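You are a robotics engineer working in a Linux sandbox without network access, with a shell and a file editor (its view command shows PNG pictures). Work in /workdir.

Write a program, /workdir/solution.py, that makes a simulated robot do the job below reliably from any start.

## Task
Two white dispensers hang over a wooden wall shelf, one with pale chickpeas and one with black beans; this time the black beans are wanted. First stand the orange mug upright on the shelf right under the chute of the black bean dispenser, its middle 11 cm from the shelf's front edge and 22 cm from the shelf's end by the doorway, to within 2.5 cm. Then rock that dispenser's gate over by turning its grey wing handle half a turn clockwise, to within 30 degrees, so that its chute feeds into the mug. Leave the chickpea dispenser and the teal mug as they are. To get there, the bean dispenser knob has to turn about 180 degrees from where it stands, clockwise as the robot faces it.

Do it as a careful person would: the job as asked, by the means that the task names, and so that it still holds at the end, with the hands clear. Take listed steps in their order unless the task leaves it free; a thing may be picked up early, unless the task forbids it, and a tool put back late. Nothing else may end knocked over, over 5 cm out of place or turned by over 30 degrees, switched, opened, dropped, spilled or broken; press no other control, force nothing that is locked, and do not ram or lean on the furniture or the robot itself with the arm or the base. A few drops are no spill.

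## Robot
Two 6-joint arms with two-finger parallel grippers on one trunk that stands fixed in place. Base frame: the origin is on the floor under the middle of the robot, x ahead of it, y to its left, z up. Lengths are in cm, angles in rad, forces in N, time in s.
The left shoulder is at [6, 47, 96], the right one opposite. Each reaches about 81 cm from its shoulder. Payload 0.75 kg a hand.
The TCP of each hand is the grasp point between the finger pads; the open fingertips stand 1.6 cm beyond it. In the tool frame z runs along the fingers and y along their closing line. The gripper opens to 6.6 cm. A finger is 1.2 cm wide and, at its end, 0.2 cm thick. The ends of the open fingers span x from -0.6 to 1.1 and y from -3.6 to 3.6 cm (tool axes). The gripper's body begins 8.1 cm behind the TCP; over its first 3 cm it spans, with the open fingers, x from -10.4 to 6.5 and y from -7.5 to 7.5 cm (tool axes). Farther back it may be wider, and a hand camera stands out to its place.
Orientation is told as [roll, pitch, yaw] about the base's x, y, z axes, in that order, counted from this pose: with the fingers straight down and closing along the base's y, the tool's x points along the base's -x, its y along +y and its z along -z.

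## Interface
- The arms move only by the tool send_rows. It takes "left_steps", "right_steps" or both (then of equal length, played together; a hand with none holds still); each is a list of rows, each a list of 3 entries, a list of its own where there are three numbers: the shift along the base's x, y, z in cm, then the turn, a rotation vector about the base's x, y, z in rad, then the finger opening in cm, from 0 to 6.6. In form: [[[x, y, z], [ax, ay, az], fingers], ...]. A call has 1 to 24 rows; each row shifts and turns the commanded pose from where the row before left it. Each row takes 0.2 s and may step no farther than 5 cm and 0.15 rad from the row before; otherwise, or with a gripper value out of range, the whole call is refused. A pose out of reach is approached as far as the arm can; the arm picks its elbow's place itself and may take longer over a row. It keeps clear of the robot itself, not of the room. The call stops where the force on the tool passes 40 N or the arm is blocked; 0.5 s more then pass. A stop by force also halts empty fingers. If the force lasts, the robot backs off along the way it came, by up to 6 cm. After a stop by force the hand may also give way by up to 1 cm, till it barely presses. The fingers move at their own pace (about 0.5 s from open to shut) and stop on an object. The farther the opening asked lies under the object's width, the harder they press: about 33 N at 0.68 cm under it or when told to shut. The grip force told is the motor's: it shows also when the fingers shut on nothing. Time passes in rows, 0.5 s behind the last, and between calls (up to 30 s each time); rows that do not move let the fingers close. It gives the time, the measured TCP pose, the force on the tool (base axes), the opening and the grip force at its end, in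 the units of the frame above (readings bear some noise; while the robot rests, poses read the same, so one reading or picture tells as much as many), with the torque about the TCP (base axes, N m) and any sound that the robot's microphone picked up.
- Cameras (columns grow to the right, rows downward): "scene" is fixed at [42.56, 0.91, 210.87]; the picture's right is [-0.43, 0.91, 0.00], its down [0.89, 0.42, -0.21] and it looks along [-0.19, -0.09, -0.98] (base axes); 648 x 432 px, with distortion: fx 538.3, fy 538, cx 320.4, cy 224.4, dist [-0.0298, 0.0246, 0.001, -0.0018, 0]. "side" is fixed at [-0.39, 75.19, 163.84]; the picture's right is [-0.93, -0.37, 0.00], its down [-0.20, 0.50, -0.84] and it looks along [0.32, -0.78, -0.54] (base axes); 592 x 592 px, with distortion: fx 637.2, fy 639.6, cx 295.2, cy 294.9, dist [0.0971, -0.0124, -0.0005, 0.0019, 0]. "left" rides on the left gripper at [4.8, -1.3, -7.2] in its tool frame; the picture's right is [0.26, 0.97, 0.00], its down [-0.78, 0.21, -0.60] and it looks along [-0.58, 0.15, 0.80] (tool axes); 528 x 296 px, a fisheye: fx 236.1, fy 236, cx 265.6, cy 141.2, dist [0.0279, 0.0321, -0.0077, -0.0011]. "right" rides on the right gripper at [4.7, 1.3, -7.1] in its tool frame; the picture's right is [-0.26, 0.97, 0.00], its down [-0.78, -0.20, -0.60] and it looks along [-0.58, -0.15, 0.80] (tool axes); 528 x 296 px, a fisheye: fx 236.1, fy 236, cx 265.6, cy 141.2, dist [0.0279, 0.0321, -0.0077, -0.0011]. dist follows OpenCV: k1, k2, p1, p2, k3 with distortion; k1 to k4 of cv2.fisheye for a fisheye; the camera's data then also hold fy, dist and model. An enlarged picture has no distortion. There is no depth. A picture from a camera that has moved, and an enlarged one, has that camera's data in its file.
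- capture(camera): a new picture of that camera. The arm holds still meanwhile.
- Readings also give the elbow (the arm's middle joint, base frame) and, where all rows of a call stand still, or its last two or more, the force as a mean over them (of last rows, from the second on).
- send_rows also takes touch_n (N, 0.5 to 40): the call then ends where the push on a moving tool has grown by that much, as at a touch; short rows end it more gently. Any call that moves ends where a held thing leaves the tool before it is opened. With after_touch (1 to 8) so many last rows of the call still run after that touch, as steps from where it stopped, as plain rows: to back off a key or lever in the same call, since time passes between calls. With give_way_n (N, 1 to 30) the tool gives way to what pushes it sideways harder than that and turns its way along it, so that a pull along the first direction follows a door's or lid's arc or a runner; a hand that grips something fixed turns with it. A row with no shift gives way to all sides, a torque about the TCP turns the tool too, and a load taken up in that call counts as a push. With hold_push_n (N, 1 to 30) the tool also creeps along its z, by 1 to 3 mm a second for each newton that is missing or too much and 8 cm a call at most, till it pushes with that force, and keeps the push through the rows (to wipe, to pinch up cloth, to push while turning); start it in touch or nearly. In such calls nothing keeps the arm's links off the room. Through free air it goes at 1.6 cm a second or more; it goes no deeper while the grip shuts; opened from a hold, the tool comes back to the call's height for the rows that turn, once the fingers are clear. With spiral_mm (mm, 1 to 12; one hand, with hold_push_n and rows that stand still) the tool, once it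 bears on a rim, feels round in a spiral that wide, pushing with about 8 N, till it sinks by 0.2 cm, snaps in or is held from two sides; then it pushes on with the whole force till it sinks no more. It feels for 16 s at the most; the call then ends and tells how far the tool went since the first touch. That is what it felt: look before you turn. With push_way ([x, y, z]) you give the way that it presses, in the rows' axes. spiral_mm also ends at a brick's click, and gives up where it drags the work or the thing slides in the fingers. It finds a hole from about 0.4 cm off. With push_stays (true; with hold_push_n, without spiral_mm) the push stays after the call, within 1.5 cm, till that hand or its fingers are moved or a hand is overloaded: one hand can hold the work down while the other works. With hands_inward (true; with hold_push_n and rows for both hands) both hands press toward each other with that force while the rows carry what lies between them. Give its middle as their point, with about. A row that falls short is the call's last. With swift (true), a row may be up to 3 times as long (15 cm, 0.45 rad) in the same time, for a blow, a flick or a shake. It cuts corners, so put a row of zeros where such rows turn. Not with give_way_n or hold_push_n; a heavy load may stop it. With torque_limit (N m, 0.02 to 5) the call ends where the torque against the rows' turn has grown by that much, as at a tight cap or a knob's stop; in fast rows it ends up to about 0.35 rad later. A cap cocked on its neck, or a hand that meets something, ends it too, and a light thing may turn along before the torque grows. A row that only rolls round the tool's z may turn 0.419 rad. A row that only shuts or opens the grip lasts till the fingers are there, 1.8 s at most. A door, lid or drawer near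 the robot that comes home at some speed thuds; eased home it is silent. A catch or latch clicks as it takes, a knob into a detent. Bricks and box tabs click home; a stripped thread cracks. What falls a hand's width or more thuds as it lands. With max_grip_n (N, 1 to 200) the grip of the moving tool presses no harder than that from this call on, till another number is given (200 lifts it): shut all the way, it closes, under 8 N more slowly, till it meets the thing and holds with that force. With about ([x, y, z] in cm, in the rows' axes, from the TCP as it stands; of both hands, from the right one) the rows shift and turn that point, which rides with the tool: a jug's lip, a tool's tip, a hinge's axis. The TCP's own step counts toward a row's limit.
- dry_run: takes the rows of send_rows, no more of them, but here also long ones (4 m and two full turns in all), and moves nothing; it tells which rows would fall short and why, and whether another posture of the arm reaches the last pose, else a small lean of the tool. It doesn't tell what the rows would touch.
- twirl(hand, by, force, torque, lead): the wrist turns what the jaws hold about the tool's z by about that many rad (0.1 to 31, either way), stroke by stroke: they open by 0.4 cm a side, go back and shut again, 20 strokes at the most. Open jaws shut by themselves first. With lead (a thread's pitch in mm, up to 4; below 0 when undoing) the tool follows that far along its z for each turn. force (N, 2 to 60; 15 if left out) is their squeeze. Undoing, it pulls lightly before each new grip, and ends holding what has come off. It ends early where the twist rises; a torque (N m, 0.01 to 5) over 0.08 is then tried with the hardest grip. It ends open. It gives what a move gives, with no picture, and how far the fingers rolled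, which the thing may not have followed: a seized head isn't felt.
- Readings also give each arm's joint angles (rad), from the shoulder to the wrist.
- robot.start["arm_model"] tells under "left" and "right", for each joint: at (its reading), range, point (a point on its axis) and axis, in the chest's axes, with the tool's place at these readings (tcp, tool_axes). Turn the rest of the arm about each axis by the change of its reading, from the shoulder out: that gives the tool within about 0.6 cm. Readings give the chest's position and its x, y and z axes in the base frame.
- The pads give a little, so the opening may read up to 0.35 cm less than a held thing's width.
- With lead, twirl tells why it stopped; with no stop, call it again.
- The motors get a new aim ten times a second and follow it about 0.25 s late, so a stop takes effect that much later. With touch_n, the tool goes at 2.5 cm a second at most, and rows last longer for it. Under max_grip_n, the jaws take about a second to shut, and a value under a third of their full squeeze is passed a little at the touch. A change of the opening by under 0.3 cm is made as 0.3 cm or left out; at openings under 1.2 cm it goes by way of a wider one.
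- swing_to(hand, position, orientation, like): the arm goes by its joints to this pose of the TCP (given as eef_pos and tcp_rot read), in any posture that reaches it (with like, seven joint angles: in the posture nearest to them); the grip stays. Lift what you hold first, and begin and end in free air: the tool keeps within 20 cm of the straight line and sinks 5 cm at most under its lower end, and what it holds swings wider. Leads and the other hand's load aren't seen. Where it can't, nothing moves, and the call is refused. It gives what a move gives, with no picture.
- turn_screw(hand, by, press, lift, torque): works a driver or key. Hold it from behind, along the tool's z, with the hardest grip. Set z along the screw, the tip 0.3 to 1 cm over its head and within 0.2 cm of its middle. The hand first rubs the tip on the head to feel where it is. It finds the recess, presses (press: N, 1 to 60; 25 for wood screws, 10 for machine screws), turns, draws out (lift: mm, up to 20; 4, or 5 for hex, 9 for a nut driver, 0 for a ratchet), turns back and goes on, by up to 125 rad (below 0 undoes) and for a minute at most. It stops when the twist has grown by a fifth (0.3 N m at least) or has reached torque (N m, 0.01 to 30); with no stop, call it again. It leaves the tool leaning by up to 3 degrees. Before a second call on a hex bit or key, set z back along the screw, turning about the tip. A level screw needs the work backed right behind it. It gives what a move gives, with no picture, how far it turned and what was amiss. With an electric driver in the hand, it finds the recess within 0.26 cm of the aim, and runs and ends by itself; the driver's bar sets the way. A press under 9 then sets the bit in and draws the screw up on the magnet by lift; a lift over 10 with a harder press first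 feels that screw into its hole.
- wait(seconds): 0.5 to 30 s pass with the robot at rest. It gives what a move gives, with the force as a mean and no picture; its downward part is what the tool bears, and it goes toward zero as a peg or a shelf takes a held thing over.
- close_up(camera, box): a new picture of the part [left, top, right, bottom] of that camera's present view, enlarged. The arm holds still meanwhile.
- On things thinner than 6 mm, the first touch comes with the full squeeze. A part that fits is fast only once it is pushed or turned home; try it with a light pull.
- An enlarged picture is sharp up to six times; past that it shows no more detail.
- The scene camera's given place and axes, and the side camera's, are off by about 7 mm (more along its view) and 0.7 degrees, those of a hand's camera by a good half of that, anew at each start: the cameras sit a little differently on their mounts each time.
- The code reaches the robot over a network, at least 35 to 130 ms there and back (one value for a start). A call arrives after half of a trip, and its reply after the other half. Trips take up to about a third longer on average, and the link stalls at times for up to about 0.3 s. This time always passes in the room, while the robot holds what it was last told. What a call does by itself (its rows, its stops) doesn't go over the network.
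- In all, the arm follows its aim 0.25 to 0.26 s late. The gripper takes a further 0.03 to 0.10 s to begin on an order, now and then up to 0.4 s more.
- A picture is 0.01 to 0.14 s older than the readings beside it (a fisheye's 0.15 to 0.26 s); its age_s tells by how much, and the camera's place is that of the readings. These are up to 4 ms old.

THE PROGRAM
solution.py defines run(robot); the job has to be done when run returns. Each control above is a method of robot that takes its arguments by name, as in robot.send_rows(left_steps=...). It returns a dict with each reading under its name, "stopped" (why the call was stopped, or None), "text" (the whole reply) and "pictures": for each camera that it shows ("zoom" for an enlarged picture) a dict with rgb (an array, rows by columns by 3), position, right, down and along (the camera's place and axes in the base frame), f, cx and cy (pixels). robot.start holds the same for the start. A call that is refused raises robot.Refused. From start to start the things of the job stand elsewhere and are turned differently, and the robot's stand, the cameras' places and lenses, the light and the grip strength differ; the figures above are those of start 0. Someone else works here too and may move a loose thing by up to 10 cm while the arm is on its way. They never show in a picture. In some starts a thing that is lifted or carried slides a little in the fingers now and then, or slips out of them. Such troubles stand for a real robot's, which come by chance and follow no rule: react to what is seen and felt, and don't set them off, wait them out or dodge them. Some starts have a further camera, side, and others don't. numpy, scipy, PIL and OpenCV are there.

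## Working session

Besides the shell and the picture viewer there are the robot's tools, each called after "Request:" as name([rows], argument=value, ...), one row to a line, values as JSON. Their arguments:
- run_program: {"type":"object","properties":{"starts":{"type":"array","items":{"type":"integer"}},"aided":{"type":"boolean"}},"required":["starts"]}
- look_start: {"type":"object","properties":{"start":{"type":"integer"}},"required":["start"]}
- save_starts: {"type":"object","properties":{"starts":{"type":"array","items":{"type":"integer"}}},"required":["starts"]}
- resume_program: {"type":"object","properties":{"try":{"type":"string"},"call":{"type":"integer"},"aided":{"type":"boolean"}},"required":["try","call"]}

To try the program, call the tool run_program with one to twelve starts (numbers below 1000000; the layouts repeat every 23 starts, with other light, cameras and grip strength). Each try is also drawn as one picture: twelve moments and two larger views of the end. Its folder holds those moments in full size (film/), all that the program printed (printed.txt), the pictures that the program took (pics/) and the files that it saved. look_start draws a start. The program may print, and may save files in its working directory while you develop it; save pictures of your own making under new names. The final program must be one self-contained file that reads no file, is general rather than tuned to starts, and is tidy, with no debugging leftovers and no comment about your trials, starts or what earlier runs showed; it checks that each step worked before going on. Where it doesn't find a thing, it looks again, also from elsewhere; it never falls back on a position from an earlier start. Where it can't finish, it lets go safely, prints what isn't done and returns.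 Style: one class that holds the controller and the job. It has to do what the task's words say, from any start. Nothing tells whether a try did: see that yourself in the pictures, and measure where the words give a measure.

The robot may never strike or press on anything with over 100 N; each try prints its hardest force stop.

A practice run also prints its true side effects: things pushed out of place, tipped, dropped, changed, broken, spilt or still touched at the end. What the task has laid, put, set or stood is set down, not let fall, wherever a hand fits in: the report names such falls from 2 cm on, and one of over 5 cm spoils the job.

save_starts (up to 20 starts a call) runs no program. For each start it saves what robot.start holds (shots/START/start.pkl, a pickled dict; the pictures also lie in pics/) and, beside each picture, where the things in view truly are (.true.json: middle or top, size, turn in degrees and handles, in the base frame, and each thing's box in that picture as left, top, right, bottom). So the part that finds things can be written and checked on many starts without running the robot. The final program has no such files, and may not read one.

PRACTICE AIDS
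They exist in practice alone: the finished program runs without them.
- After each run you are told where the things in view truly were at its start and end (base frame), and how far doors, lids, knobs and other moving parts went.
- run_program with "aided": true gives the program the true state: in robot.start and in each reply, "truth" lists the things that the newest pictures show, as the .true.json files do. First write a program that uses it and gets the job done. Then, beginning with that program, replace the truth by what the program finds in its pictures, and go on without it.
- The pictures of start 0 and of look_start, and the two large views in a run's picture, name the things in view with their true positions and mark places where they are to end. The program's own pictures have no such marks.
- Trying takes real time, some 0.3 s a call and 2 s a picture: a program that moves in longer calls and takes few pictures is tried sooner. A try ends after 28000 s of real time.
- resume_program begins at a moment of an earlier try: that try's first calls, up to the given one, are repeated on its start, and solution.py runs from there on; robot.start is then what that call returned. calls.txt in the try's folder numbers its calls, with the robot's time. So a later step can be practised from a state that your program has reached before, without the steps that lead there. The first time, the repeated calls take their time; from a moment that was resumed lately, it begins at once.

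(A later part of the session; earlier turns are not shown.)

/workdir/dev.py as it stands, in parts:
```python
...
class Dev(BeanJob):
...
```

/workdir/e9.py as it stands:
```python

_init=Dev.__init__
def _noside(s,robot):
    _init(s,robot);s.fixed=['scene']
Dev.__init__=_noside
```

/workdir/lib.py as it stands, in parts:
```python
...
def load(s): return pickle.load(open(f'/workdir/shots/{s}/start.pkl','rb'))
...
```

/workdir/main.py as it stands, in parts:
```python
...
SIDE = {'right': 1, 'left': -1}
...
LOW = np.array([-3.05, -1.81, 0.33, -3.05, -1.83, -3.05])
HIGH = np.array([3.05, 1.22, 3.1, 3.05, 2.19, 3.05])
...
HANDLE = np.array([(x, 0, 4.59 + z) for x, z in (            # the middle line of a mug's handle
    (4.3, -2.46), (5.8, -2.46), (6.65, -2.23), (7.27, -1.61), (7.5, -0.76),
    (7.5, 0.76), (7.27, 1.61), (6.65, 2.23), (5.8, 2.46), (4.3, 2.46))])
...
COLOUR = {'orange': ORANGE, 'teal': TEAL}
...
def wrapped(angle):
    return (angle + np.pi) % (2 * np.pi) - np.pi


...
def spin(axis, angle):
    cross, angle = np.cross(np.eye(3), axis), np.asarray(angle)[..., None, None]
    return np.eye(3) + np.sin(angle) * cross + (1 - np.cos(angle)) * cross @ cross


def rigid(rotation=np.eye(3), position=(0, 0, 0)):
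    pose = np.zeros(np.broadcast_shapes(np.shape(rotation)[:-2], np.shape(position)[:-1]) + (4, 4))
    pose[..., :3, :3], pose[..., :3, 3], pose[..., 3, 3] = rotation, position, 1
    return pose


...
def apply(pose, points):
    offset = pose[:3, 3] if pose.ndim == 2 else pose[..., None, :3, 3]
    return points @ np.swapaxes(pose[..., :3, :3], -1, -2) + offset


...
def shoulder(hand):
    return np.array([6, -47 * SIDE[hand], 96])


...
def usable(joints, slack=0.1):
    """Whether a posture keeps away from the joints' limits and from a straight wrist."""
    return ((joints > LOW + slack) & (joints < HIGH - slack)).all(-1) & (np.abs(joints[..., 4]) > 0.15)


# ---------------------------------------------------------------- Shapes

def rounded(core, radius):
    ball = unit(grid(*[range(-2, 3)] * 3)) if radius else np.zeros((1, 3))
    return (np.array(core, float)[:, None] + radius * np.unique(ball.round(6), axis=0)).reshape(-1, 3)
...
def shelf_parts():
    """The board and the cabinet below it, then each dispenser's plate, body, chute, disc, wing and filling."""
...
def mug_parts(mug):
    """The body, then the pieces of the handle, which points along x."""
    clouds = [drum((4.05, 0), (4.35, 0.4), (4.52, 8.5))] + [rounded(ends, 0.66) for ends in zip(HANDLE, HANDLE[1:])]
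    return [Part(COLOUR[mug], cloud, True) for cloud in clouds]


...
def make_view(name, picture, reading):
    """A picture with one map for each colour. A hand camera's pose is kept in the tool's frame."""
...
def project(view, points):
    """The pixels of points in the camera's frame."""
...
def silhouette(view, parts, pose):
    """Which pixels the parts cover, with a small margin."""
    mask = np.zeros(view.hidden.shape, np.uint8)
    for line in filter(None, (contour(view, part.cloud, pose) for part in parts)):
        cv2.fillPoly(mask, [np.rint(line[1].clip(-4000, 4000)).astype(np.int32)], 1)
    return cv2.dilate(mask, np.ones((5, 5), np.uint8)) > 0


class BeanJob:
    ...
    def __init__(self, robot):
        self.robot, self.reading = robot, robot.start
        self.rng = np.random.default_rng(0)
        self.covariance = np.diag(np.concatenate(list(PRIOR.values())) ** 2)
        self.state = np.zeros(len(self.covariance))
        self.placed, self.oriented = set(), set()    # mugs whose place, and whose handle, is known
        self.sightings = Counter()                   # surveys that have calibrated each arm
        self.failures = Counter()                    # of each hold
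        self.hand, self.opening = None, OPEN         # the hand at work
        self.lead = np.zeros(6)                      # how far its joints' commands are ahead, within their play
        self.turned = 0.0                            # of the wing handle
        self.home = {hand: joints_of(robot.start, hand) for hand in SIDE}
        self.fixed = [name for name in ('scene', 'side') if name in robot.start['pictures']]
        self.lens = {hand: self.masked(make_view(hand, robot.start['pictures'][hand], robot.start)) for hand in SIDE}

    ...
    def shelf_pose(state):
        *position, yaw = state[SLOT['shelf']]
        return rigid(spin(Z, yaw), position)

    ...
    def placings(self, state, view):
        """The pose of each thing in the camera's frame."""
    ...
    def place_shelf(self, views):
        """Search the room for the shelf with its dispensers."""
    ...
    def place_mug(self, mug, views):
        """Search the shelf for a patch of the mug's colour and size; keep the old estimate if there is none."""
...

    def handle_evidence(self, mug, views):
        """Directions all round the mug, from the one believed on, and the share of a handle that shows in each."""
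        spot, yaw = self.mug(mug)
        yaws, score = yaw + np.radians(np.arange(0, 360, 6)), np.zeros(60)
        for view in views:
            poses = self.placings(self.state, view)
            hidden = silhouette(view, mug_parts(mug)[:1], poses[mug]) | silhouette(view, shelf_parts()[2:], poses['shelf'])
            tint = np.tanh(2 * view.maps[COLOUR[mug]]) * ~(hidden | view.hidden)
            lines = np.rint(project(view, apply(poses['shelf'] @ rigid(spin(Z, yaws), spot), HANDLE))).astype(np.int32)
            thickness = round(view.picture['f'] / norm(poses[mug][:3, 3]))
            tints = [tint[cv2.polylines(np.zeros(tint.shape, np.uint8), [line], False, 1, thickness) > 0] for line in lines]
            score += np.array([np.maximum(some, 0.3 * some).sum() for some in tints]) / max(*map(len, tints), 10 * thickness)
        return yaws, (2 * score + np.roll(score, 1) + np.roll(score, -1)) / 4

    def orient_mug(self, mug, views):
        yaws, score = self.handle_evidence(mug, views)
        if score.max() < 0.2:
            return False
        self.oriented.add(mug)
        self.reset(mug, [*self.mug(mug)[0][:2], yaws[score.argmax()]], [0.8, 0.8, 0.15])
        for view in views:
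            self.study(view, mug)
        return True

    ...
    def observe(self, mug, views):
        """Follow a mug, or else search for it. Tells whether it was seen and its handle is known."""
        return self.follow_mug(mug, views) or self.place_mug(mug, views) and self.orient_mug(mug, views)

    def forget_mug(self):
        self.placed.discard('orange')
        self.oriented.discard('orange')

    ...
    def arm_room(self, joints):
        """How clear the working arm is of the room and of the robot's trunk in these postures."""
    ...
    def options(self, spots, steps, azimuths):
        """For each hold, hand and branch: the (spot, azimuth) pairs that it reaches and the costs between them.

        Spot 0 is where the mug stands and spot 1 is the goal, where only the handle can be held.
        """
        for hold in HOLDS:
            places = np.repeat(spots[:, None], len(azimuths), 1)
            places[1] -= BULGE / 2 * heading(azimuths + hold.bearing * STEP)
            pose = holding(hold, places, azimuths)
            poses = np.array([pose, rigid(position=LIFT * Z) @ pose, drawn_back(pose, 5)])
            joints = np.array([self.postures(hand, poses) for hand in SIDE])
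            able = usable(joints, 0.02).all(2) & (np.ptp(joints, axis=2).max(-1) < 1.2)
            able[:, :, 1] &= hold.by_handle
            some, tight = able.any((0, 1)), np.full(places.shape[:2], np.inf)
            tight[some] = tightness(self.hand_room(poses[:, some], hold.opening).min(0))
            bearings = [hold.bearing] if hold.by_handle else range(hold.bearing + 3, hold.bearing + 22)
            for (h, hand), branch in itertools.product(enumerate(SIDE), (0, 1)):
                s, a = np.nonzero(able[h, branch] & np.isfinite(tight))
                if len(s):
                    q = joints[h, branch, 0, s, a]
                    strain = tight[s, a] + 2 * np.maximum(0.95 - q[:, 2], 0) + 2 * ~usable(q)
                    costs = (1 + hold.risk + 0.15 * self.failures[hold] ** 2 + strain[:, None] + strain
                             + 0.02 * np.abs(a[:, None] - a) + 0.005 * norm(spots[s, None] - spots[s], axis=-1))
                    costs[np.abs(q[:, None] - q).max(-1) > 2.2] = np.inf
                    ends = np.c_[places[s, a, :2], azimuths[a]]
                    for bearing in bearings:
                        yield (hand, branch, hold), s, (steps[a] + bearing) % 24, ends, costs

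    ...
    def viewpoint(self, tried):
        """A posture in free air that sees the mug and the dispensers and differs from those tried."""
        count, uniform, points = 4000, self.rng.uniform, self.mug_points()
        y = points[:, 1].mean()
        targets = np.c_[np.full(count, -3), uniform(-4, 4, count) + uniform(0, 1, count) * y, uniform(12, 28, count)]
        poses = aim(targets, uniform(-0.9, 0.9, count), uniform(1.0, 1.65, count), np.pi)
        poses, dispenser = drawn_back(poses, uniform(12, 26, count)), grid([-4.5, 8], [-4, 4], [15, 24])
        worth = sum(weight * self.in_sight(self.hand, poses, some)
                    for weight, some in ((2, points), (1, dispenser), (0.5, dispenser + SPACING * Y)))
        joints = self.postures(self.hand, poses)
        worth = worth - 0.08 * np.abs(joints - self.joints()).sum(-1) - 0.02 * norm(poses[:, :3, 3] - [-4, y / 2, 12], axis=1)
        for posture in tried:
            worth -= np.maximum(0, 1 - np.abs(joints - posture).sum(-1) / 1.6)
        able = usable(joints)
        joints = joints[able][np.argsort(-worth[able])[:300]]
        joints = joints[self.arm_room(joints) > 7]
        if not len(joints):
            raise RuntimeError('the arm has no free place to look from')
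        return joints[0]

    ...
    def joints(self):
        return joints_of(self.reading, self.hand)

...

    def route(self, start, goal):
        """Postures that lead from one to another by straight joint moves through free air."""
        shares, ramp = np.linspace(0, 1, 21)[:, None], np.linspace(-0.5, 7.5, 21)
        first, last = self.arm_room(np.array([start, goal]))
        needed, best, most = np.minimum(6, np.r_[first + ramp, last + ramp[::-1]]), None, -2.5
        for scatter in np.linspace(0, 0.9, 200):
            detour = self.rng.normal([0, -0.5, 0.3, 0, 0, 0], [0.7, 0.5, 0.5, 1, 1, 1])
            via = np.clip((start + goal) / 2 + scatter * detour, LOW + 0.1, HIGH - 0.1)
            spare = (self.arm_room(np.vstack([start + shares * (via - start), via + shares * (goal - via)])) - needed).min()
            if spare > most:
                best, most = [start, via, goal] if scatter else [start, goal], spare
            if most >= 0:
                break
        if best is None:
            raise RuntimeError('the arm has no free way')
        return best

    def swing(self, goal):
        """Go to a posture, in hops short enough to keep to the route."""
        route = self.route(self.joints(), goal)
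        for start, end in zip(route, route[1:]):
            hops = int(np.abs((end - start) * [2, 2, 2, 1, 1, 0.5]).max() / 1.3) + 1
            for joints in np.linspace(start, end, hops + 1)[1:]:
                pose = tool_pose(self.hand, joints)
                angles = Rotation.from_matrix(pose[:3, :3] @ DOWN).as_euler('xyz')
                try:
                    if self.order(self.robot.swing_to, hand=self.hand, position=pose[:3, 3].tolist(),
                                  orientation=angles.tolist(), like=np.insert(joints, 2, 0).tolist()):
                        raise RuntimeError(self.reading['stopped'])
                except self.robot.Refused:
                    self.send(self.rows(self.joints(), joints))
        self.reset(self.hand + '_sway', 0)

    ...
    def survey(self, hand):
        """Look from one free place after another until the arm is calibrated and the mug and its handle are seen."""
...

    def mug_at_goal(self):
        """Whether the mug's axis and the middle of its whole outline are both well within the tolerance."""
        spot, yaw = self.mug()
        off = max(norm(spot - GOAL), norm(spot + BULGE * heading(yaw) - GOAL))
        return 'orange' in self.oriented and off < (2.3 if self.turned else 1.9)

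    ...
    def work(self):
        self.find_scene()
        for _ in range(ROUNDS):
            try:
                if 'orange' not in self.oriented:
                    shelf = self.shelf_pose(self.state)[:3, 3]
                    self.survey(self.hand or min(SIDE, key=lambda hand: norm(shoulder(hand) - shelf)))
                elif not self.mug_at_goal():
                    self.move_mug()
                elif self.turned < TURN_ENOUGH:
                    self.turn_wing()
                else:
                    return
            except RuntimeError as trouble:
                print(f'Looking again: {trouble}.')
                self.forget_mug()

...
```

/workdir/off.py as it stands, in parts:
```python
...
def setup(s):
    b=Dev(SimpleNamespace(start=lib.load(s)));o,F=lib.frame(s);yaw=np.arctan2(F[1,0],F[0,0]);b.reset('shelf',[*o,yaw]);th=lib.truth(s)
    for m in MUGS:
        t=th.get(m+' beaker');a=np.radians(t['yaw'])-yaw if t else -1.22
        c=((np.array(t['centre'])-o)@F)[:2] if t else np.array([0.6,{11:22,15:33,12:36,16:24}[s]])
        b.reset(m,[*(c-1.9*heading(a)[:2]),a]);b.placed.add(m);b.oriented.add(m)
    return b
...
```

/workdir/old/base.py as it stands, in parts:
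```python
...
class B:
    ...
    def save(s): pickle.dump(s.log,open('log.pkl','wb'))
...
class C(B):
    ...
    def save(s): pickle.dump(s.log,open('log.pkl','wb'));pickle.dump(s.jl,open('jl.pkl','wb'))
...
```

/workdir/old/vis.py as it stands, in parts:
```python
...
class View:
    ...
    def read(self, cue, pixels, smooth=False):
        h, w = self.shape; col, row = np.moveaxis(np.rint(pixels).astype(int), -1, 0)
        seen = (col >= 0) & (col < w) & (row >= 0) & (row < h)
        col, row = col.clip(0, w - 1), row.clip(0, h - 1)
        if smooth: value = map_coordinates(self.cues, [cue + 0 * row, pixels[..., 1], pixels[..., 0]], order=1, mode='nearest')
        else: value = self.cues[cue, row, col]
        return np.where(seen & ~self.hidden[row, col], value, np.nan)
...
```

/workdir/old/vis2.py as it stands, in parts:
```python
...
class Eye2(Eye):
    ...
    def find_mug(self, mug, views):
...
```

View /workdir/runs/025_start103/film.png

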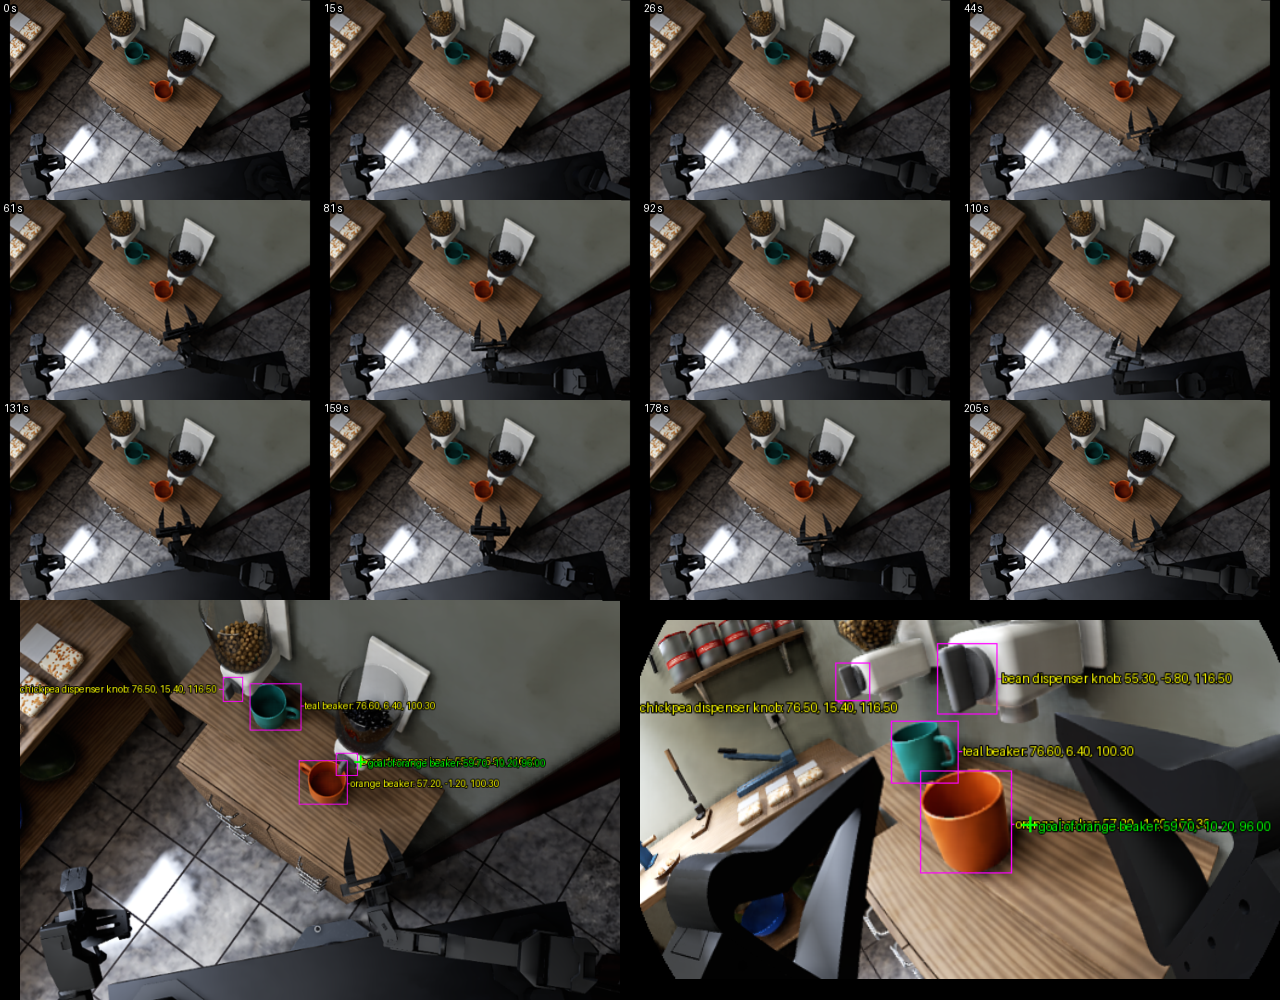

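```bash
cd /workdir && sed -n 126,137p runs/025_start103/calls.txt | cut -c1-200; ls runs/025_start103/pics | head -8; ls runs/025_start103/film; cat > t20.py <<'EOF'
exec(open('/workdir/off.py').read())
def one(s):
    b=setup(s);out=[]
    for hand in SIDE:
        b.hand=hand;ok=0;n=0;el=[];t0=time.time()
        for known in (1,0):
            if not known: b.forget_mug()
            else: b.placed.add('orange');b.oriented.add('orange')
            tried=[]
            for k in range(3):
                try: tried.append(b.viewpoint(tried))
                except RuntimeError: break
                el.append(tried[-1][2])
                for a,c in ((b.home[hand],tried[-1]),(tried[-1],b.home[hand])):
                    n+=1
                    try: b.route(a,c);ok+=1
                    except RuntimeError: pass
        out.append(f'{hand[0]} home {b.arm_room(b.home[hand]):.1f} ok {ok}/{n} elbow {min(el,default=0):.2f} {time.time()-t0:.0f}s')
    return s,b.state[:4].round(1).tolist(),out
if __name__=='__main__':
    with Pool(2) as p:
        for r in p.map(one,range(23),1): print(*r)
EOF
time python t20.py
```

```text
126 152.2 s swing_to
127 153.3 s wait
128 153.4 s capture
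129 154.3 s close_up
130 159.2 s swing_to
131 160.4 s swing_to
132 161.8 s swing_to
133 162.9 s wait
134 163.0 s capture
135 164.0 s close_up
136 165.7 s swing_to
137 166.8 s wait
000_left.json
000_left.png
000_right.json
000_right.png
000_scene.json
000_scene.png
000_side.json
000_side.png
00_0s.png
01_15s.png
02_26s.png
03_44s.png
04_61s.png
05_81s.png
06_92s.png
07_110s.png
08_131s.png
09_159s.png
10_178s.png
11_205s.png
0 [49.0, -15.0, 96.0, 0.0] ['r home 12.6 ok 12/12 elbow 1.60 1s', 'l home 13.7 ok 12/12 elbow 0.61 3s']
1 [54.0, -10.0, 96.0, 0.0] ['r home 17.7 ok 12/12 elbow 1.27 1s', 'l home 14.1 ok 12/12 elbow 1.31 2s']
2 [49.0, 5.0, 96.0, 0.0] ['r home 16.2 ok 12/12 elbow 1.69 0s', 'l home 6.3 ok 12/12 elbow 1.33 4s']
3 [54.0, -10.0, 96.0, 0.0] ['r home 17.7 ok 12/12 elbow 1.49 0s', 'l home 14.1 ok 12/12 elbow 0.78 2s']
4 [54.0, -5.0, 96.0, 0.0] ['r home 17.7 ok 12/12 elbow 1.37 1s', 'l home 13.7 ok 12/12 elbow 1.08 1s']
5 [49.0, 5.0, 96.0, 0.0] ['r home 16.2 ok 12/12 elbow 1.48 1s', 'l home 6.3 ok 12/12 elbow 0.97 5s']
6 [54.0, 0.0, 96.0, 0.0] ['r home 17.7 ok 12/12 elbow 1.48 0s', 'l home 13.4 ok 12/12 elbow 0.63 2s']
7 [54.0, -15.0, 96.0, 0.0] ['r home 15.1 ok 12/12 elbow 1.83 0s', 'l home 16.1 ok 12/12 elbow 0.86 1s']
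8 [49.0, -15.0, 96.0, 0.0] ['r home 12.6 ok 12/12 elbow 1.39 1s', 'l home 13.7 ok 12/12 elbow 1.20 2s']
9 [49.0, -5.0, 96.0, 0.0] ['r home 13.4 ok 12/12 elbow 1.54 1s', 'l home 10.8 ok 12/12 elbow 1.58 3s']
10 [54.0, -5.0, 96.0, 0.0] ['r home 17.7 ok 12/12 elbow 1.41 1s', 'l home 13.7 ok 12/12 elbow 1.08 2s']
11 [59.4, -9.9, 96.0, -0.8] ['r home 3.3 ok 3/12 elbow 0.62 11s', 'l home 17.7 ok 12/12 elbow 0.54 0s']
12 [59.4, -59.4, 96.0, -0.8] ['r home 14.6 ok 12/12 elbow 1.55 0s', 'l home 17.7 ok 0/0 elbow 0.00 0s']
13 [54.0, -10.0, 96.0, 0.0] ['r home 17.7 ok 12/12 elbow 1.45 0s', 'l home 14.1 ok 12/12 elbow 1.67 1s']
14 [49.0, -5.0, 96.0, 0.0] ['r home 13.4 ok 12/12 elbow 1.32 1s', 'l home 10.8 ok 12/12 elbow 1.63 2s']
15 [59.4, -9.9, 96.0, -0.8] ['r home 3.3 ok 2/12 elbow 0.65 11s', 'l home 17.7 ok 12/12 elbow 0.64 0s']
16 [59.0, -10.0, 96.0, 0.0] ['r home 17.7 ok 12/12 elbow 1.58 0s', 'l home 17.7 ok 12/12 elbow 0.57 1s']
17 [54.0, -10.0, 96.0, 0.0] ['r home 17.7 ok 12/12 elbow 1.38 0s', 'l home 14.1 ok 12/12 elbow 1.11 3s']
18 [49.0, -15.0, 96.0, 0.0] ['r home 12.6 ok 12/12 elbow 1.62 0s', 'l home 13.7 ok 12/12 elbow 1.12 3s']
19 [54.0, -10.0, 96.0, 0.0] ['r home 17.7 ok 12/12 elbow 1.81 0s', 'l home 14.1 ok 12/12 elbow 1.37 2s']
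20 [54.0, -10.0, 96.0, 0.0] ['r home 17.7 ok 12/12 elbow 1.45 0s', 'l home 14.1 ok 12/12 elbow 1.31 2s']
21 [54.0, -10.0, 96.0, 0.0] ['r home 17.7 ok 12/12 elbow 1.45 0s', 'l home 14.1 ok 12/12 elbow 1.34 1s']
22 [54.0, -5.0, 96.0, 0.0] ['r home 17.7 ok 12/12 elbow 1.57 0s', 'l home 13.7 ok 12/12 elbow 1.14 1s']
real	0m37.764s
user	1m13.886s
sys	0m0.187s
```

```bash
cd /workdir && cp main.py old/main_ctx4.py && python - <<'EOF'
s=open('main.py').read()
old=s[s.index('    def route(self, start, goal):'):s.index("    def swing(self, goal):")]
new='''    def route(self, start, goal):
        """Postures that lead from one to another by straight joint moves. The line is bent till it runs in free air."""
        ramp = np.linspace(-0.5, 16, 45)
        first, last = self.arm_room(np.array([start, goal]))
        needed = np.minimum(6, np.minimum(first + ramp, last + ramp[::-1]))

        def crowding(route):
            lack = needed - self.arm_room(np.vstack([np.linspace(*leg, 15) for leg in zip(route, route[1:])]))
            return lack.max() + np.maximum(lack, 0).mean()

        best = np.linspace(start, goal, 4)
        least = crowding(best)
        if least <= 0:
            return [start, goal]
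        for scatter in self.rng.uniform(0, 0.6, 500):
            route, detour = best.copy(), self.rng.normal([0, -0.2, 0.1, 0, 0, 0], [0.7, 0.5, 0.5, 1, 1, 1], (2, 6))
            route[1:3] = np.clip(best[1:3] + scatter * detour, LOW + 0.1, HIGH - 0.1)
            least, best = min((least, best), (crowding(route), route), key=lambda pair: pair[0])
            if least <= 0:
                break
        if least > 3:
            raise RuntimeError('the arm has no free way')
        return best

'''
s=s.replace(old,new)
old="""        worth = worth - 0.08 * np.abs(joints - self.joints()).sum(-1) - 0.02 * norm(poses[:, :3, 3] - [-4, y / 2, 12], axis=1)
"""
new="""        worth -= 0.02 * norm(poses[:, :3, 3] - [-4, y / 2, 12], axis=1)
        worth = worth - 0.08 * np.abs(joints - self.joints()).sum(-1) - stretch(joints)
"""
assert old in s; s=s.replace(old,new)
old="tight[s, a] + 2 * np.maximum(0.95 - q[:, 2], 0) + 2 * ~usable(q)"
assert old in s; s=s.replace(old,"tight[s, a] + stretch(q) + 2 * ~usable(q)")
old="""

# ---------------------------------------------------------------- Shapes
"""
new="""

def stretch(joints):
    \"\"\"The planner's cost of a nearly straight elbow, at which the joints' friction reads as a high force.\"\"\"
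    return 2 * np.maximum(0.95 - joints[..., 2], 0)
"""+old
assert old in s; s=s.replace(old,new)
open('main.py','w').write(s)
EOF
cat > t20.py <<'EOF'
exec(open('/workdir/off.py').read())
def one(s):
    b=setup(s);out=[]
    for hand in SIDE:
        b.hand=hand;ok=0;n=0;el=[];t0=time.time();L=[];R=[];E=[]
        for known in (1,0):
            if not known: b.forget_mug()
            else: b.placed.add('orange');b.oriented.add('orange')
            tried=[]
            for k in range(3):
                try: tried.append(b.viewpoint(tried))
                except RuntimeError: break
                el.append(tried[-1][2])
                for a,c in ((b.home[hand],tried[-1]),(tried[-1],b.home[hand])):
                    n+=1
                    try:
                        r=np.array(b.route(a,c));ok+=1;L.append(np.abs(np.diff(r,axis=0)).max(1).sum()/np.abs(a-c).max());E.append(r[:,2].min())
                        R.append(b.arm_room(np.vstack([np.linspace(*leg,60) for leg in zip(r,r[1:])])).min())
                    except RuntimeError: pass
        if n: out.append(f'{hand[0]} ok {ok}/{n} elbow {min(el):.2f}/{min(E):.2f} len {np.mean(L):.1f}/{max(L):.1f} room {min(R):.1f} {time.time()-t0:.0f}s')
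    return s,out
if __name__=='__main__':
    with Pool(2) as p:
        for r in p.map(one,[0,1,2,5,6,9,11,12,15,16],1): print(*r)
EOF
time python t20.py
```

```text
0 ['r ok 12/12 elbow 1.35/1.35 len 1.1/1.9 room 6.8 0s', 'l ok 12/12 elbow 1.17/0.85 len 1.8/3.8 room 6.1 1s']
1 ['r ok 12/12 elbow 1.27/1.03 len 1.1/2.1 room 7.4 0s', 'l ok 12/12 elbow 1.17/1.01 len 1.7/4.2 room 6.2 1s']
2 ['r ok 12/12 elbow 1.69/1.58 len 1.0/1.0 room 6.0 0s', 'l ok 12/12 elbow 1.59/1.27 len 1.8/3.4 room 6.0 1s']
5 ['r ok 12/12 elbow 1.48/1.48 len 1.1/1.3 room 6.1 0s', 'l ok 12/12 elbow 0.97/0.97 len 1.6/4.0 room 6.0 1s']
6 ['r ok 12/12 elbow 1.48/1.48 len 1.0/1.0 room 7.3 0s', 'l ok 12/12 elbow 1.74/1.03 len 1.3/2.3 room 6.2 0s']
9 ['r ok 12/12 elbow 1.54/1.12 len 1.1/2.0 room 6.9 0s', 'l ok 12/12 elbow 1.58/0.77 len 1.7/2.9 room 6.2 1s']
11 ['r ok 12/12 elbow 0.92/0.83 len 3.3/4.7 room 3.2 2s', 'l ok 12/12 elbow 1.00/1.00 len 1.0/1.0 room 6.9 0s']
12 ['r ok 12/12 elbow 1.55/1.55 len 1.1/2.1 room 6.4 0s']
15 ['r ok 12/12 elbow 0.98/0.82 len 3.1/4.6 room 3.3 2s', 'l ok 12/12 elbow 0.98/0.98 len 1.0/1.0 room 7.4 0s']
16 ['r ok 12/12 elbow 1.58/1.58 len 1.0/1.0 room 6.9 0s', 'l ok 12/12 elbow 1.09/0.72 len 1.3/2.7 room 6.7 0s']
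real	0m6.423s
user	0m12.041s
sys	0m0.119s
```

```bash
cd /workdir && python - <<'EOF'
s=open('main.py').read()
old=s[s.index('    def route(self, start, goal):'):s.index("    def swing(self, goal):")]
new='''    def route(self, start, goal):
        """Postures that lead from one to another by straight joint moves: the least detour that keeps to free air."""
        ramp, line = np.linspace(-0.5, 16, 45), np.linspace(start, goal, 4)
        first, last = self.arm_room(np.array([start, goal]))
        needed = np.minimum(6, np.minimum(first + ramp, last + ramp[::-1]))

        def crowding(route):
            lack = needed - self.arm_room(np.vstack([np.linspace(*leg, 15) for leg in zip(route, route[1:])]))
            return max(lack.max(), 0) + np.maximum(lack, 0).mean()

        best, lowest = line, crowding(line)
        if lowest == 0:
            return [start, goal]
        for scatter in np.geomspace(0.8, 0.05, 400):
            route, detour = best.copy(), self.rng.normal(0, [0.7, 0.5, 0.5, 1, 1, 1], (2, 6))
            route[1:3] = np.clip(best[1:3] + scatter * (detour + (line - best)[1:3]), LOW + 0.1, HIGH - 0.1)
            cost = crowding(route) + 0.5 * norm(route - line)
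            if cost < lowest:
                best, lowest = route, cost
        if crowding(best) > 3:
            raise RuntimeError('the arm has no free way')
        return best

'''
s=s.replace(old,new)
open('main.py','w').write(s)
EOF
time python t20.py
```

```text
0 ['r ok 12/12 elbow 1.31/1.31 len 1.0/1.0 room 6.0 4s', 'l ok 12/12 elbow 0.98/0.98 len 1.0/1.2 room 5.9 22s']
1 ['r ok 12/12 elbow 1.27/1.27 len 1.0/1.1 room 6.0 4s', 'l ok 12/12 elbow 1.13/1.13 len 1.0/1.2 room 6.1 15s']
2 ['r ok 12/12 elbow 1.69/1.58 len 1.0/1.0 room 6.0 0s', 'l ok 12/12 elbow 1.09/1.09 len 1.1/1.3 room 6.0 18s']
5 ['r ok 12/12 elbow 1.39/1.39 len 1.0/1.0 room 6.0 8s', 'l ok 12/12 elbow 1.56/1.35 len 1.1/1.3 room 6.0 19s']
6 ['r ok 12/12 elbow 1.48/1.48 len 1.0/1.0 room 7.3 0s', 'l ok 12/12 elbow 1.14/1.14 len 1.0/1.0 room 6.1 8s']
9 ['r ok 12/12 elbow 1.42/1.42 len 1.0/1.1 room 5.9 4s', 'l ok 12/12 elbow 1.07/1.07 len 1.0/1.1 room 6.0 22s']
11 ['r ok 12/12 elbow 0.86/0.72 len 1.8/2.2 room 2.5 22s', 'l ok 12/12 elbow 1.08/1.08 len 1.0/1.0 room 7.4 0s']
12 ['r ok 12/12 elbow 1.52/1.52 len 1.0/1.0 room 6.1 4s']
15 ['r ok 12/12 elbow 1.17/1.07 len 1.6/1.9 room 2.5 22s', 'l ok 12/12 elbow 1.02/1.02 len 1.0/1.0 room 6.0 4s']
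16 ['r ok 12/12 elbow 1.58/1.58 len 1.0/1.0 room 6.9 0s', 'l ok 12/12 elbow 1.15/1.15 len 1.0/1.1 room 6.0 15s']
real	1m41.085s
user	3m10.593s
sys	0m0.144s
```

```bash
cd /workdir && python - <<'EOF'
s=open('main.py').read()
s=s.replace("needed = np.minimum(6, np.minimum(first + ramp, last + ramp[::-1]))","needed = np.minimum(7, np.minimum(first + ramp, last + ramp[::-1]))")
s=s.replace("np.geomspace(0.8, 0.05, 400)","np.geomspace(0.8, 0.05, 300)").replace("if crowding(best) > 3:","if crowding(best) > 4:")
old="""                    shelf = self.shelf_pose(self.state)[:3, 3]
                    self.survey(self.hand or min(SIDE, key=lambda hand: norm(shoulder(hand) - shelf)))
"""
assert old in s
s=s.replace(old,"                    self.find_mug()\n")
old="    def mug_at_goal(self):"
new='''    def find_mug(self):
        """Survey with the working hand, or else the nearer one; after a survey in vain, with the other."""
        front = apply(self.shelf_pose(self.state), np.array([-30, 8, 0]))
        hand = min(SIDE, key=lambda hand: (self.failures[hand], hand != self.hand, norm(shoulder(hand) - front)))
        self.failures[hand] += 1
        self.survey(hand)
        self.failures['left'] = self.failures['right'] = 0

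'''+old
s=s.replace(old,new)
s=s.replace("self.failures = Counter()                    # of each hold","self.failures = Counter()                    # of each hold, and of each hand's search for the mug")
open('main.py','w').write(s)
EOF
cat > t21.py <<'EOF'
exec(open('/workdir/off.py').read())
def raw(view,mug):
    r,g,b=cv2.split(cv2.GaussianBlur(view.picture['rgb'].astype(np.float32),(0,0),0.8));x=(r-g)/(r+g+15)
    return x if mug=='orange' else -x
def ev(self,mug,views,mode):
    spot, yaw = self.mug(mug)
    yaws, score = np.radians(np.arange(0, 360, 6)), np.zeros(60)
    for view in views:
        poses = self.placings(self.state, view)
        body = silhouette(view, mug_parts(mug)[:1], poses[mug]); other = silhouette(view, shelf_parts()[2:], poses['shelf']) | view.hidden
        lines = np.rint(project(view, apply(poses['shelf'] @ rigid(spin(Z, yaws), spot), HANDLE))).astype(np.int32)
        thickness = max(1,round(view.picture['f'] / norm(poses[mug][:3, 3])))
        masks=[cv2.polylines(np.zeros(body.shape, np.uint8), [line], False, 1, thickness) > 0 for line in lines]
        m=view.maps[COLOUR[mug]]
        if mode is None: tint=np.tanh(2*m)
        else:
            ring=np.any(masks,0)&~body&~other
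            if ring.sum()<10 or (body&~other).sum()<10: continue
            hi,lo=np.median(m[body&~other]),np.percentile(m[ring],mode[0])
            tint=np.tanh(mode[2]*((m-lo)/max(hi-lo,.5)-mode[1]))
        tint=tint*~(body|other);tints=[tint[k] for k in masks]
        score += np.array([np.maximum(some, 0.3 * some).sum() for some in tints]) / max(*map(len, tints), 10 * thickness)
    return (2 * score + np.roll(score, 1) + np.roll(score, -1)) / 4
MODES=[None,(50,.5,4),(70,.4,5),(70,.3,6),(80,.3,6),(80,.4,5)]
def one(s):
    st=lib.load(s);b=Dev(SimpleNamespace(start=st));V=[make_view(c,st['pictures'][c],st) for c in ('scene','side')]
    b.place_shelf(V);out=[]
    for c,v in zip(('scene','side'),V):
        pass
    for mug,t in (('orange',90),('teal',290)):
        if not b.place_mug(mug,V): continue
        for v in V:
            row=[s,mug=='teal',v.name=='side']
            for mode in MODES:
                sc=ev(b,mug,[v],mode);near=np.abs(wrapped(np.radians(np.arange(0,360,6)-t)))<.5
                row+=[sc[near].max(),sc[~near].max()]
            out.append(row)
    return out
if __name__=='__main__':
    S=sorted(int(x) for x in os.listdir('shots'))
    with Pool(2) as p: R=np.array(sum(p.map(one,S,1),[]),float)
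    np.save('v/t21.npy',R)
    for teal in (0,1):
        for side in (0,1):
            Q=R[(R[:,1]==teal)&(R[:,2]==side)];print('teal' if teal else 'orange','side' if side else 'scene',len(Q))
            for k,m in enumerate(MODES):
                t,f=Q[:,3+2*k],Q[:,4+2*k];print('  ',m,'right',((t>f)&(t>.2)).sum(),'wrong',((f>=t)&(f>.2)).sum(),'true',np.percentile(t,[10,50]),'false',np.percentile(f,[50,90,100]))
EOF
time python t21.py
```

```text
orange scene 80
   None right 62 wrong 0 true [0.15 0.32] false [-0.04  0.    0.14]
   (50, 0.5, 4) right 59 wrong 0 true [0.13 0.26] false [-0.04  0.    0.05]
   (70, 0.4, 5) right 68 wrong 0 true [0.18 0.33] false [-0.04  0.    0.06]
   (70, 0.3, 6) right 72 wrong 0 true [0.2  0.38] false [-0.04  0.    0.08]
   (80, 0.3, 6) right 72 wrong 0 true [0.2  0.38] false [-0.04  0.    0.07]
   (80, 0.4, 5) right 66 wrong 0 true [0.18 0.33] false [-0.04  0.    0.06]
orange side 80
   None right 38 wrong 0 true [0.   0.19] false [0.   0.03 0.2 ]
   (50, 0.5, 4) right 36 wrong 0 true [0.   0.16] false [0.   0.01 0.13]
   (70, 0.4, 5) right 39 wrong 0 true [0.   0.19] false [0.   0.03 0.16]
   (70, 0.3, 6) right 45 wrong 0 true [0.   0.22] false [0.   0.05 0.17]
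   (80, 0.3, 6) right 45 wrong 0 true [0.   0.22] false [0.   0.03 0.14]
   (80, 0.4, 5) right 39 wrong 0 true [0.   0.19] false [0.   0.01 0.13]
teal scene 77
   None right 29 wrong 0 true [0.   0.06] false [0.   0.   0.02]
   (50, 0.5, 4) right 29 wrong 1 true [0.   0.06] false [0.   0.   0.43]
   (70, 0.4, 5) right 31 wrong 1 true [0.   0.09] false [0.  0.  0.5]
   (70, 0.3, 6) right 32 wrong 1 true [0.   0.12] false [0.   0.   0.54]
   (80, 0.3, 6) right 32 wrong 1 true [0.   0.11] false [0.   0.   0.25]
   (80, 0.4, 5) right 31 wrong 0 true [0.   0.08] false [0.   0.   0.18]
teal side 77
   None right 43 wrong 0 true [0.   0.24] false [0.   0.11 0.18]
   (50, 0.5, 4) right 43 wrong 0 true [0.   0.21] false [0.   0.09 0.33]
   (70, 0.4, 5) right 44 wrong 0 true [0.   0.25] false [0.   0.09 0.15]
   (70, 0.3, 6) right 47 wrong 0 true [0.   0.27] false [0.   0.12 0.17]
   (80, 0.3, 6) right 47 wrong 0 true [0.   0.27] false [0.   0.09 0.13]
   (80, 0.4, 5) right 44 wrong 0 true [0.   0.25] false [0.   0.08 0.13]
real	1m23.941s
user	2m43.903s
sys	0m0.871s
```

```bash
cd /workdir && python - <<'EOF'
s=open('main.py').read()
old=s[s.index('    def handle_evidence(self, mug, views):'):s.index("    def orient_mug(self, mug, views):")]
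new='''    def handle_evidence(self, mug, views):
        """Directions all round the mug, from the one believed on, and the share of a handle that shows in each."""
        spot, yaw = self.mug(mug)
        yaws, score = yaw + np.radians(np.arange(0, 360, 6)), np.zeros(60)
        for view in views:
            poses, tint = self.placings(self.state, view), view.maps[COLOUR[mug]]
            body = silhouette(view, mug_parts(mug)[:1], poses[mug])
            clear = ~(view.hidden | silhouette(view, shelf_parts()[2:], poses['shelf']))
            lines = np.rint(project(view, apply(poses['shelf'] @ rigid(spin(Z, yaws), spot), HANDLE))).astype(np.int32)
            width = round(view.picture['f'] / norm(poses[mug][:3, 3]))
            masks = np.array([cv2.polylines(np.zeros(tint.shape, np.uint8), [line], False, 1, width) for line in lines]) > 0
            inside, around = tint[clear & body], tint[clear & ~body & masks.any(0)]
            if min(len(inside), len(around)) >= 10:
                ground = np.percentile(around, 80)
                like = np.tanh(6 * ((tint - ground) / max(np.median(inside) - ground, 0.5) - 0.3)) * (clear & ~body)
                votes = np.maximum(like, 0.3 * like)
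                score += np.array([votes[mask].sum() for mask in masks]) / max(masks.sum((1, 2)).max(), 10 * width)
        return yaws, (2 * score + np.roll(score, 1) + np.roll(score, -1)) / 4

'''
s=s.replace(old,new)
open('main.py','w').write(s)
EOF
cat main.py dev.py e9.py > solution.py; python -c "
exec(open('/workdir/off.py').read())
for s in (103,121,7):
    st=lib.load(s);b=Dev(SimpleNamespace(start=st));V=[make_view(c,st['pictures'][c],st) for c in ('scene','side')]
    print(b.place_shelf(V),b.observe('orange',V),b.m(),[l for l in b.lines if 'evid' in l])
"
```

```text
True True [-7.52  2.69 90.31] ['0s    evidence orange -0.03 max 0.87 at 94']
True True [-1.05 18.37 86.59] ['0s    evidence orange -0.07 max 0.41 at 90']
True True [ 1.22 15.23 90.92] ['0s    evidence orange -0.18 max 0.94 at 87']
```

Request:
run_program(starts=[103,121,113,107,134,108])

```text
start 103: the program ran to its end; ended at 194 s after 100 calls; force stops 0; side effects: none; picture: runs/026_start103/film.png
truly, at the start (base frame, cm): orange beaker middle [57.2, -1.2, 100.3], turned 45.0 degrees; dispenser shelf top [68.2, 1.1, 96.0], turned 45.0 degrees; bean dispenser knob middle [55.3, -5.8, 116.5], turned to 0.0 degrees (shut 0.0, open 360.0)
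truly, at the end (base frame, cm): orange beaker middle [59.9, -9.1, 100.3], turned 60.0 degrees; dispenser shelf top [68.2, 1.1, 96.0], turned 45.0 degrees; bean dispenser knob middle [55.3, -5.8, 116.5], turned to 178.8 degrees (shut 0.0, open 360.0)
truly, parts that move: bean dispenser knob turns from 0 (shut) to 360 (open) degrees: 0 at the start, 0 to 178.8 on the way, 178.8 at the end; chickpea dispenser knob turns from 0 (shut) to 360 (open) degrees: 0 at the start, 0 to 0 on the way, 0 at the end; top left odds drawer slides from 0 (shut) to 188 (open) mm: 0 at the start, 0 to 0 on the way, 0 at the end; top right odds drawer slides from 0 (shut) to 188 (open) mm: 0 at the start, 0 to 0 on the way, 0 at the end
  released w 6.59 room 9.0 F 26
Looking again: the mug is not where it was.
took [-6.28 -5.73 90.6 ] 1.9 L0 h-75/70f -15>-0@1,-1 w 0.89 room 4.0 F 23
  released w 0.89 room 3.2 F 36
wing left [  0.27  -0.94 104.19] w 1.07 [-7.58  0.13 20.51]
  turned 179 w 1.04 F 18
end [  0.29  -0.9  103.49] teal [  0.29  25.7  288.95] 194s cpu 23

start 121: the program ran to its end; ended at 209 s after 114 calls; force stops 0; side effects: none; picture: runs/026_start121/film.png
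truly, at the start (base frame, cm): orange beaker middle [53.0, 20.3, 100.3], turned 90.0 degrees; dispenser shelf top [52.4, 14.0, 96.0], turned 90.0 degrees; bean dispenser knob middle [48.2, 0.0, 116.5], turned to 0.0 degrees (shut 0.0, open 360.0); chickpea dispenser knob middle [48.2, 30.0, 116.5], turned to 0.0 degrees (shut 0.0, open 360.0); teal beaker middle [54.6, 39.7, 100.3], turned -70.0 degrees
truly, at the end (base frame, cm): orange beaker middle [54.3, 1.3, 100.3], turned 90.0 degrees; dispenser shelf top [52.4, 14.0, 96.0], turned 90.0 degrees; bean dispenser knob middle [48.2, 0.0, 116.5], turned to 179.0 degrees (shut 0.0, open 360.0); chickpea dispenser knob middle [48.2, 30.0, 116.5], turned to 0.0 degrees (shut 0.0, open 360.0); teal beaker middle [54.6, 39.7, 100.3], turned -70.0 degrees
truly, parts that move: bean dispenser knob turns from 0 (shut) to 360 (open) degrees: 0 at the start, 0 to 179 on the way, 179 at the end; chickpea dispenser knob turns from 0 (shut) to 360 (open) degrees: 0 at the start, 0 to 0 on the way, 0 at the end; top left odds drawer slides from 0 (shut) to 188 (open) mm: 0 at the start, 0 to 0 on the way, 0 at the end; top right odds drawer slides from 0 (shut) to 188 (open) mm: 0 at the start, 0 to 0 on the way, 0 at the end
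  released w 2.61 room 5.2 F 16
Looking again: the mug is not where it was.
took [-6.   12.27 90.73] 1.3 L0 h-45/62n -45>-45@0,-1 w 0.94 room 3.2 F 15
  released w 0.94 room 2.8 F 20
wing left [ 0.1  -0.64 89.97] w 0.97 [-7.39 -0.   20.4 ]
  turned 179 w 0.97 F 14
end [ 0.16 -0.57 89.7 ] teal [  0.24  41.6  289.47] 209s cpu 30

start 113: the program ran to its end; ended at 191 s after 103 calls; force stops 0; side effects: none; picture: runs/026_start113/film.png
truly, at the start (base frame, cm): orange beaker middle [51.7, 7.5, 100.3], turned 90.0 degrees; dispenser shelf top [52.4, 4.0, 96.0], turned 90.0 degrees; bean dispenser knob middle [48.2, -10.0, 116.5], turned to 0.0 degrees (shut 0.0, open 360.0); teal beaker middle [54.6, 34.0, 100.3], turned -70.0 degrees; chickpea dispenser knob middle [48.2, 20.0, 116.5], turned to 0.0 degrees (shut 0.0, open 360.0); open bag of peanuts middle [36.0, 80.6, 85.7], turned 0.0 degrees; open bag of peanuts middle [23.0, 80.6, 85.7], turned 0.0 degrees
truly, at the end (base frame, cm): orange beaker middle [54.0, -8.4, 100.3], turned 105.0 degrees; dispenser shelf top [52.4, 4.0, 96.0], turned 90.0 degrees; bean dispenser knob middle [48.2, -10.0, 116.5], turned to 179.7 degrees (shut 0.0, open 360.0); teal beaker middle [54.6, 34.0, 100.3], turned -70.0 degrees; chickpea dispenser knob middle [48.2, 20.0, 116.5], turned to 0.0 degrees (shut 0.0, open 360.0); open bag of peanuts middle [36.0, 80.6, 85.7], turned 0.0 degrees; open bag of peanuts middle [23.0, 80.6, 85.7], turned 0.0 degrees
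truly, parts that move: bean dispenser knob turns from 0 (shut) to 360 (open) degrees: 0 at the start, 0 to 179.7 on the way, 179.7 at the end; chickpea dispenser knob turns from 0 (shut) to 360 (open) degrees: 0 at the start, 0 to 0 on the way, 0 at the end; top left odds drawer slides from 0 (shut) to 188 (open) mm: 0 at the start, 0 to 0 on the way, 0 at the end; top right odds drawer slides from 0 (shut) to 188 (open) mm: 0 at the start, 0 to 0 on the way, 0 at the end
took [-2.37 15.31 89.82] 2.0 L0 h-75/70f -15>-0@1,-1 w 0.86 room 3.4 F 16
  released w 0.86 room 3.3 F 30
wing right [  0.42  -0.41 104.33] w 0.99 [-7.46 -0.05 20.68]
  turned 179 w 0.99 F 15
end [  0.45  -0.3  104.38] teal [  0.1   45.58 289.29] 191s cpu 27

start 107: the program ran to its end; ended at 245 s after 131 calls; force stops 0; side effects: none; picture: runs/026_start107/film.png
truly, at the start (base frame, cm): orange beaker middle [63.3, -2.6, 100.3], turned 45.0 degrees; dispenser shelf top [68.2, 1.1, 96.0], turned 45.0 degrees; bean dispenser knob middle [55.3, -5.8, 116.5], turned to 0.0 degrees (shut 0.0, open 360.0)
truly, at the end (base frame, cm): orange beaker middle [59.9, -9.1, 100.3], turned 60.0 degrees; dispenser shelf top [68.2, 1.1, 96.0], turned 45.0 degrees; bean dispenser knob middle [55.3, -5.8, 116.5], turned to 179.0 degrees (shut 0.0, open 360.0)
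truly, parts that move: bean dispenser knob turns from 0 (shut) to 360 (open) degrees: 0 at the start, -0.2 to 179 on the way, 179 at the end; chickpea dispenser knob turns from 0 (shut) to 360 (open) degrees: 0 at the start, 0 to 0 on the way, 0 at the end; top right odds drawer slides from 0 (shut) to 188 (open) mm: 0 at the start, 0 to 0 on the way, 0 at the end; top left odds drawer slides from 0 (shut) to 188 (open) mm: 0 at the start, 0 to 0 on the way, 0 at the end
took [-2.12  5.64 90.31] 4.1 L0 h-90/70f -0>-0@-6,4 w 0.95 room 3.9 F 28
  released w 0.95 room 3.8 F 32
took [-6.14  4.05 90.29] 2.0 L0 h-75/70f -15>-0@1,-1 w 0.95 room 3.9 F 24
  released w 0.95 room 3.4 F 33
wing left [  0.14  -0.86 103.34] w 1.08 [-7.42 -0.14 20.35]
  turned 179 w 1.03 F 17
end [  0.19  -0.86 103.39] teal [  0.17  34.45 289.84] 245s cpu 24

start 134: the program ran to its end; ended at 183 s after 110 calls; force stops 0; side effects: none; picture: runs/026_start134/film.png
truly, at the start (base frame, cm): orange beaker middle [52.5, 5.1, 100.3], turned 90.0 degrees; dispenser shelf top [52.4, 4.0, 96.0], turned 90.0 degrees; bean dispenser knob middle [48.2, -10.0, 116.5], turned to 0.0 degrees (shut 0.0, open 360.0); chickpea dispenser knob middle [48.2, 20.0, 116.5], turned to 0.0 degrees (shut 0.0, open 360.0); teal beaker middle [54.6, 25.5, 100.3], turned -70.0 degrees; open bag of peanuts middle [36.0, 80.6, 85.7], turned 0.0 degrees; open bag of peanuts middle [23.0, 80.6, 85.7], turned 0.0 degrees
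truly, at the end (base frame, cm): orange beaker middle [54.3, -8.6, 100.3], turned 80.0 degrees; dispenser shelf top [52.4, 4.0, 96.0], turned 90.0 degrees; bean dispenser knob middle [48.2, -10.0, 116.5], turned to 178.8 degrees (shut 0.0, open 360.0); chickpea dispenser knob middle [48.2, 20.0, 116.5], turned to 0.0 degrees (shut 0.0, open 360.0); teal beaker middle [54.6, 25.5, 100.3], turned -70.0 degrees; open bag of peanuts middle [36.0, 80.6, 85.7], turned 0.0 degrees; open bag of peanuts middle [23.0, 80.6, 85.7], turned 0.0 degrees
truly, parts that move: bean dispenser knob turns from 0 (shut) to 360 (open) degrees: 0 at the start, 0 to 178.8 on the way, 178.8 at the end; chickpea dispenser knob turns from 0 (shut) to 360 (open) degrees: 0 at the start, 0 to 0 on the way, 0 at the end; top left odds drawer slides from 0 (shut) to 188 (open) mm: 0 at the start, 0 to 0 on the way, 0 at the end; top right odds drawer slides from 0 (shut) to 188 (open) mm: 0 at the start, 0 to 0 on the way, 0 at the end
took [-1.45 13.04 84.14] 1.8 L0 h-75/62n -16>-31@0,-1 w 0.74 room 2.1 F 15
  released w 0.74 room 2.0 F 28
wing right [-0.04 -0.55 79.82] w 0.99 [-7.58  0.05 20.5 ]
  turned 179 w 0.99 F 17
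end [-0.08 -0.55 80.15] teal [0. 0. 0.]?? 183s cpu 25

start 108: the program ran to its end; ended at 181 s after 102 calls; force stops 0; side effects: none; picture: runs/026_start108/film.png
truly, at the start (base frame, cm): orange beaker middle [51.2, -13.0, 100.3], turned 90.0 degrees; dispenser shelf top [57.4, 4.0, 96.0], turned 90.0 degrees; bean dispenser knob middle [53.2, -10.0, 116.5], turned to 0.0 degrees (shut 0.0, open 360.0); chickpea dispenser knob middle [53.2, 20.0, 116.5], turned to 0.0 degrees (shut 0.0, open 360.0); open bag of peanuts middle [28.0, 80.6, 85.7], turned 0.0 degrees; open bag of peanuts middle [41.0, 80.6, 85.7], turned 0.0 degrees
truly, at the end (base frame, cm): orange beaker middle [58.8, -9.6, 100.3], turned 120.0 degrees; dispenser shelf top [57.4, 4.0, 96.0], turned 90.0 degrees; bean dispenser knob middle [53.2, -10.0, 116.5], turned to 179.2 degrees (shut 0.0, open 360.0); chickpea dispenser knob middle [53.2, 20.0, 116.5], turned to 0.0 degrees (shut 0.0, open 360.0); open bag of peanuts middle [28.0, 80.6, 85.7], turned 0.0 degrees; open bag of peanuts middle [41.0, 80.6, 85.7], turned 0.0 degrees; open bag of peanuts middle [15.0, 80.6, 85.7], turned 0.0 degrees
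truly, parts that move: bean dispenser knob turns from 0 (shut) to 360 (open) degrees: 0 at the start, 0 to 179.2 on the way, 179.2 at the end; chickpea dispenser knob turns from 0 (shut) to 360 (open) degrees: 0 at the start, 0 to 0 on the way, 0 at the end; top left odds drawer slides from 0 (shut) to 188 (open) mm: 0 at the start, 0 to 0 on the way, 0 at the end; top right odds drawer slides from 0 (shut) to 188 (open) mm: 0 at the start, 0 to 0 on the way, 0 at the end
took [-7.83 -4.93 88.8 ] 1.3 L0 h-30/62n -60>-30@1,-1 w 0.97 room 3.0 F 23
  released w 0.97 room 2.7 F 30
wing right [  0.7   -1.26 119.83] w 0.99 [-7.56  0.01 20.49]
  turned 179 w 0.99 F 14
end [  0.71  -1.23 120.85] teal [  0.14  24.67 289.63] 181s cpu 25
```

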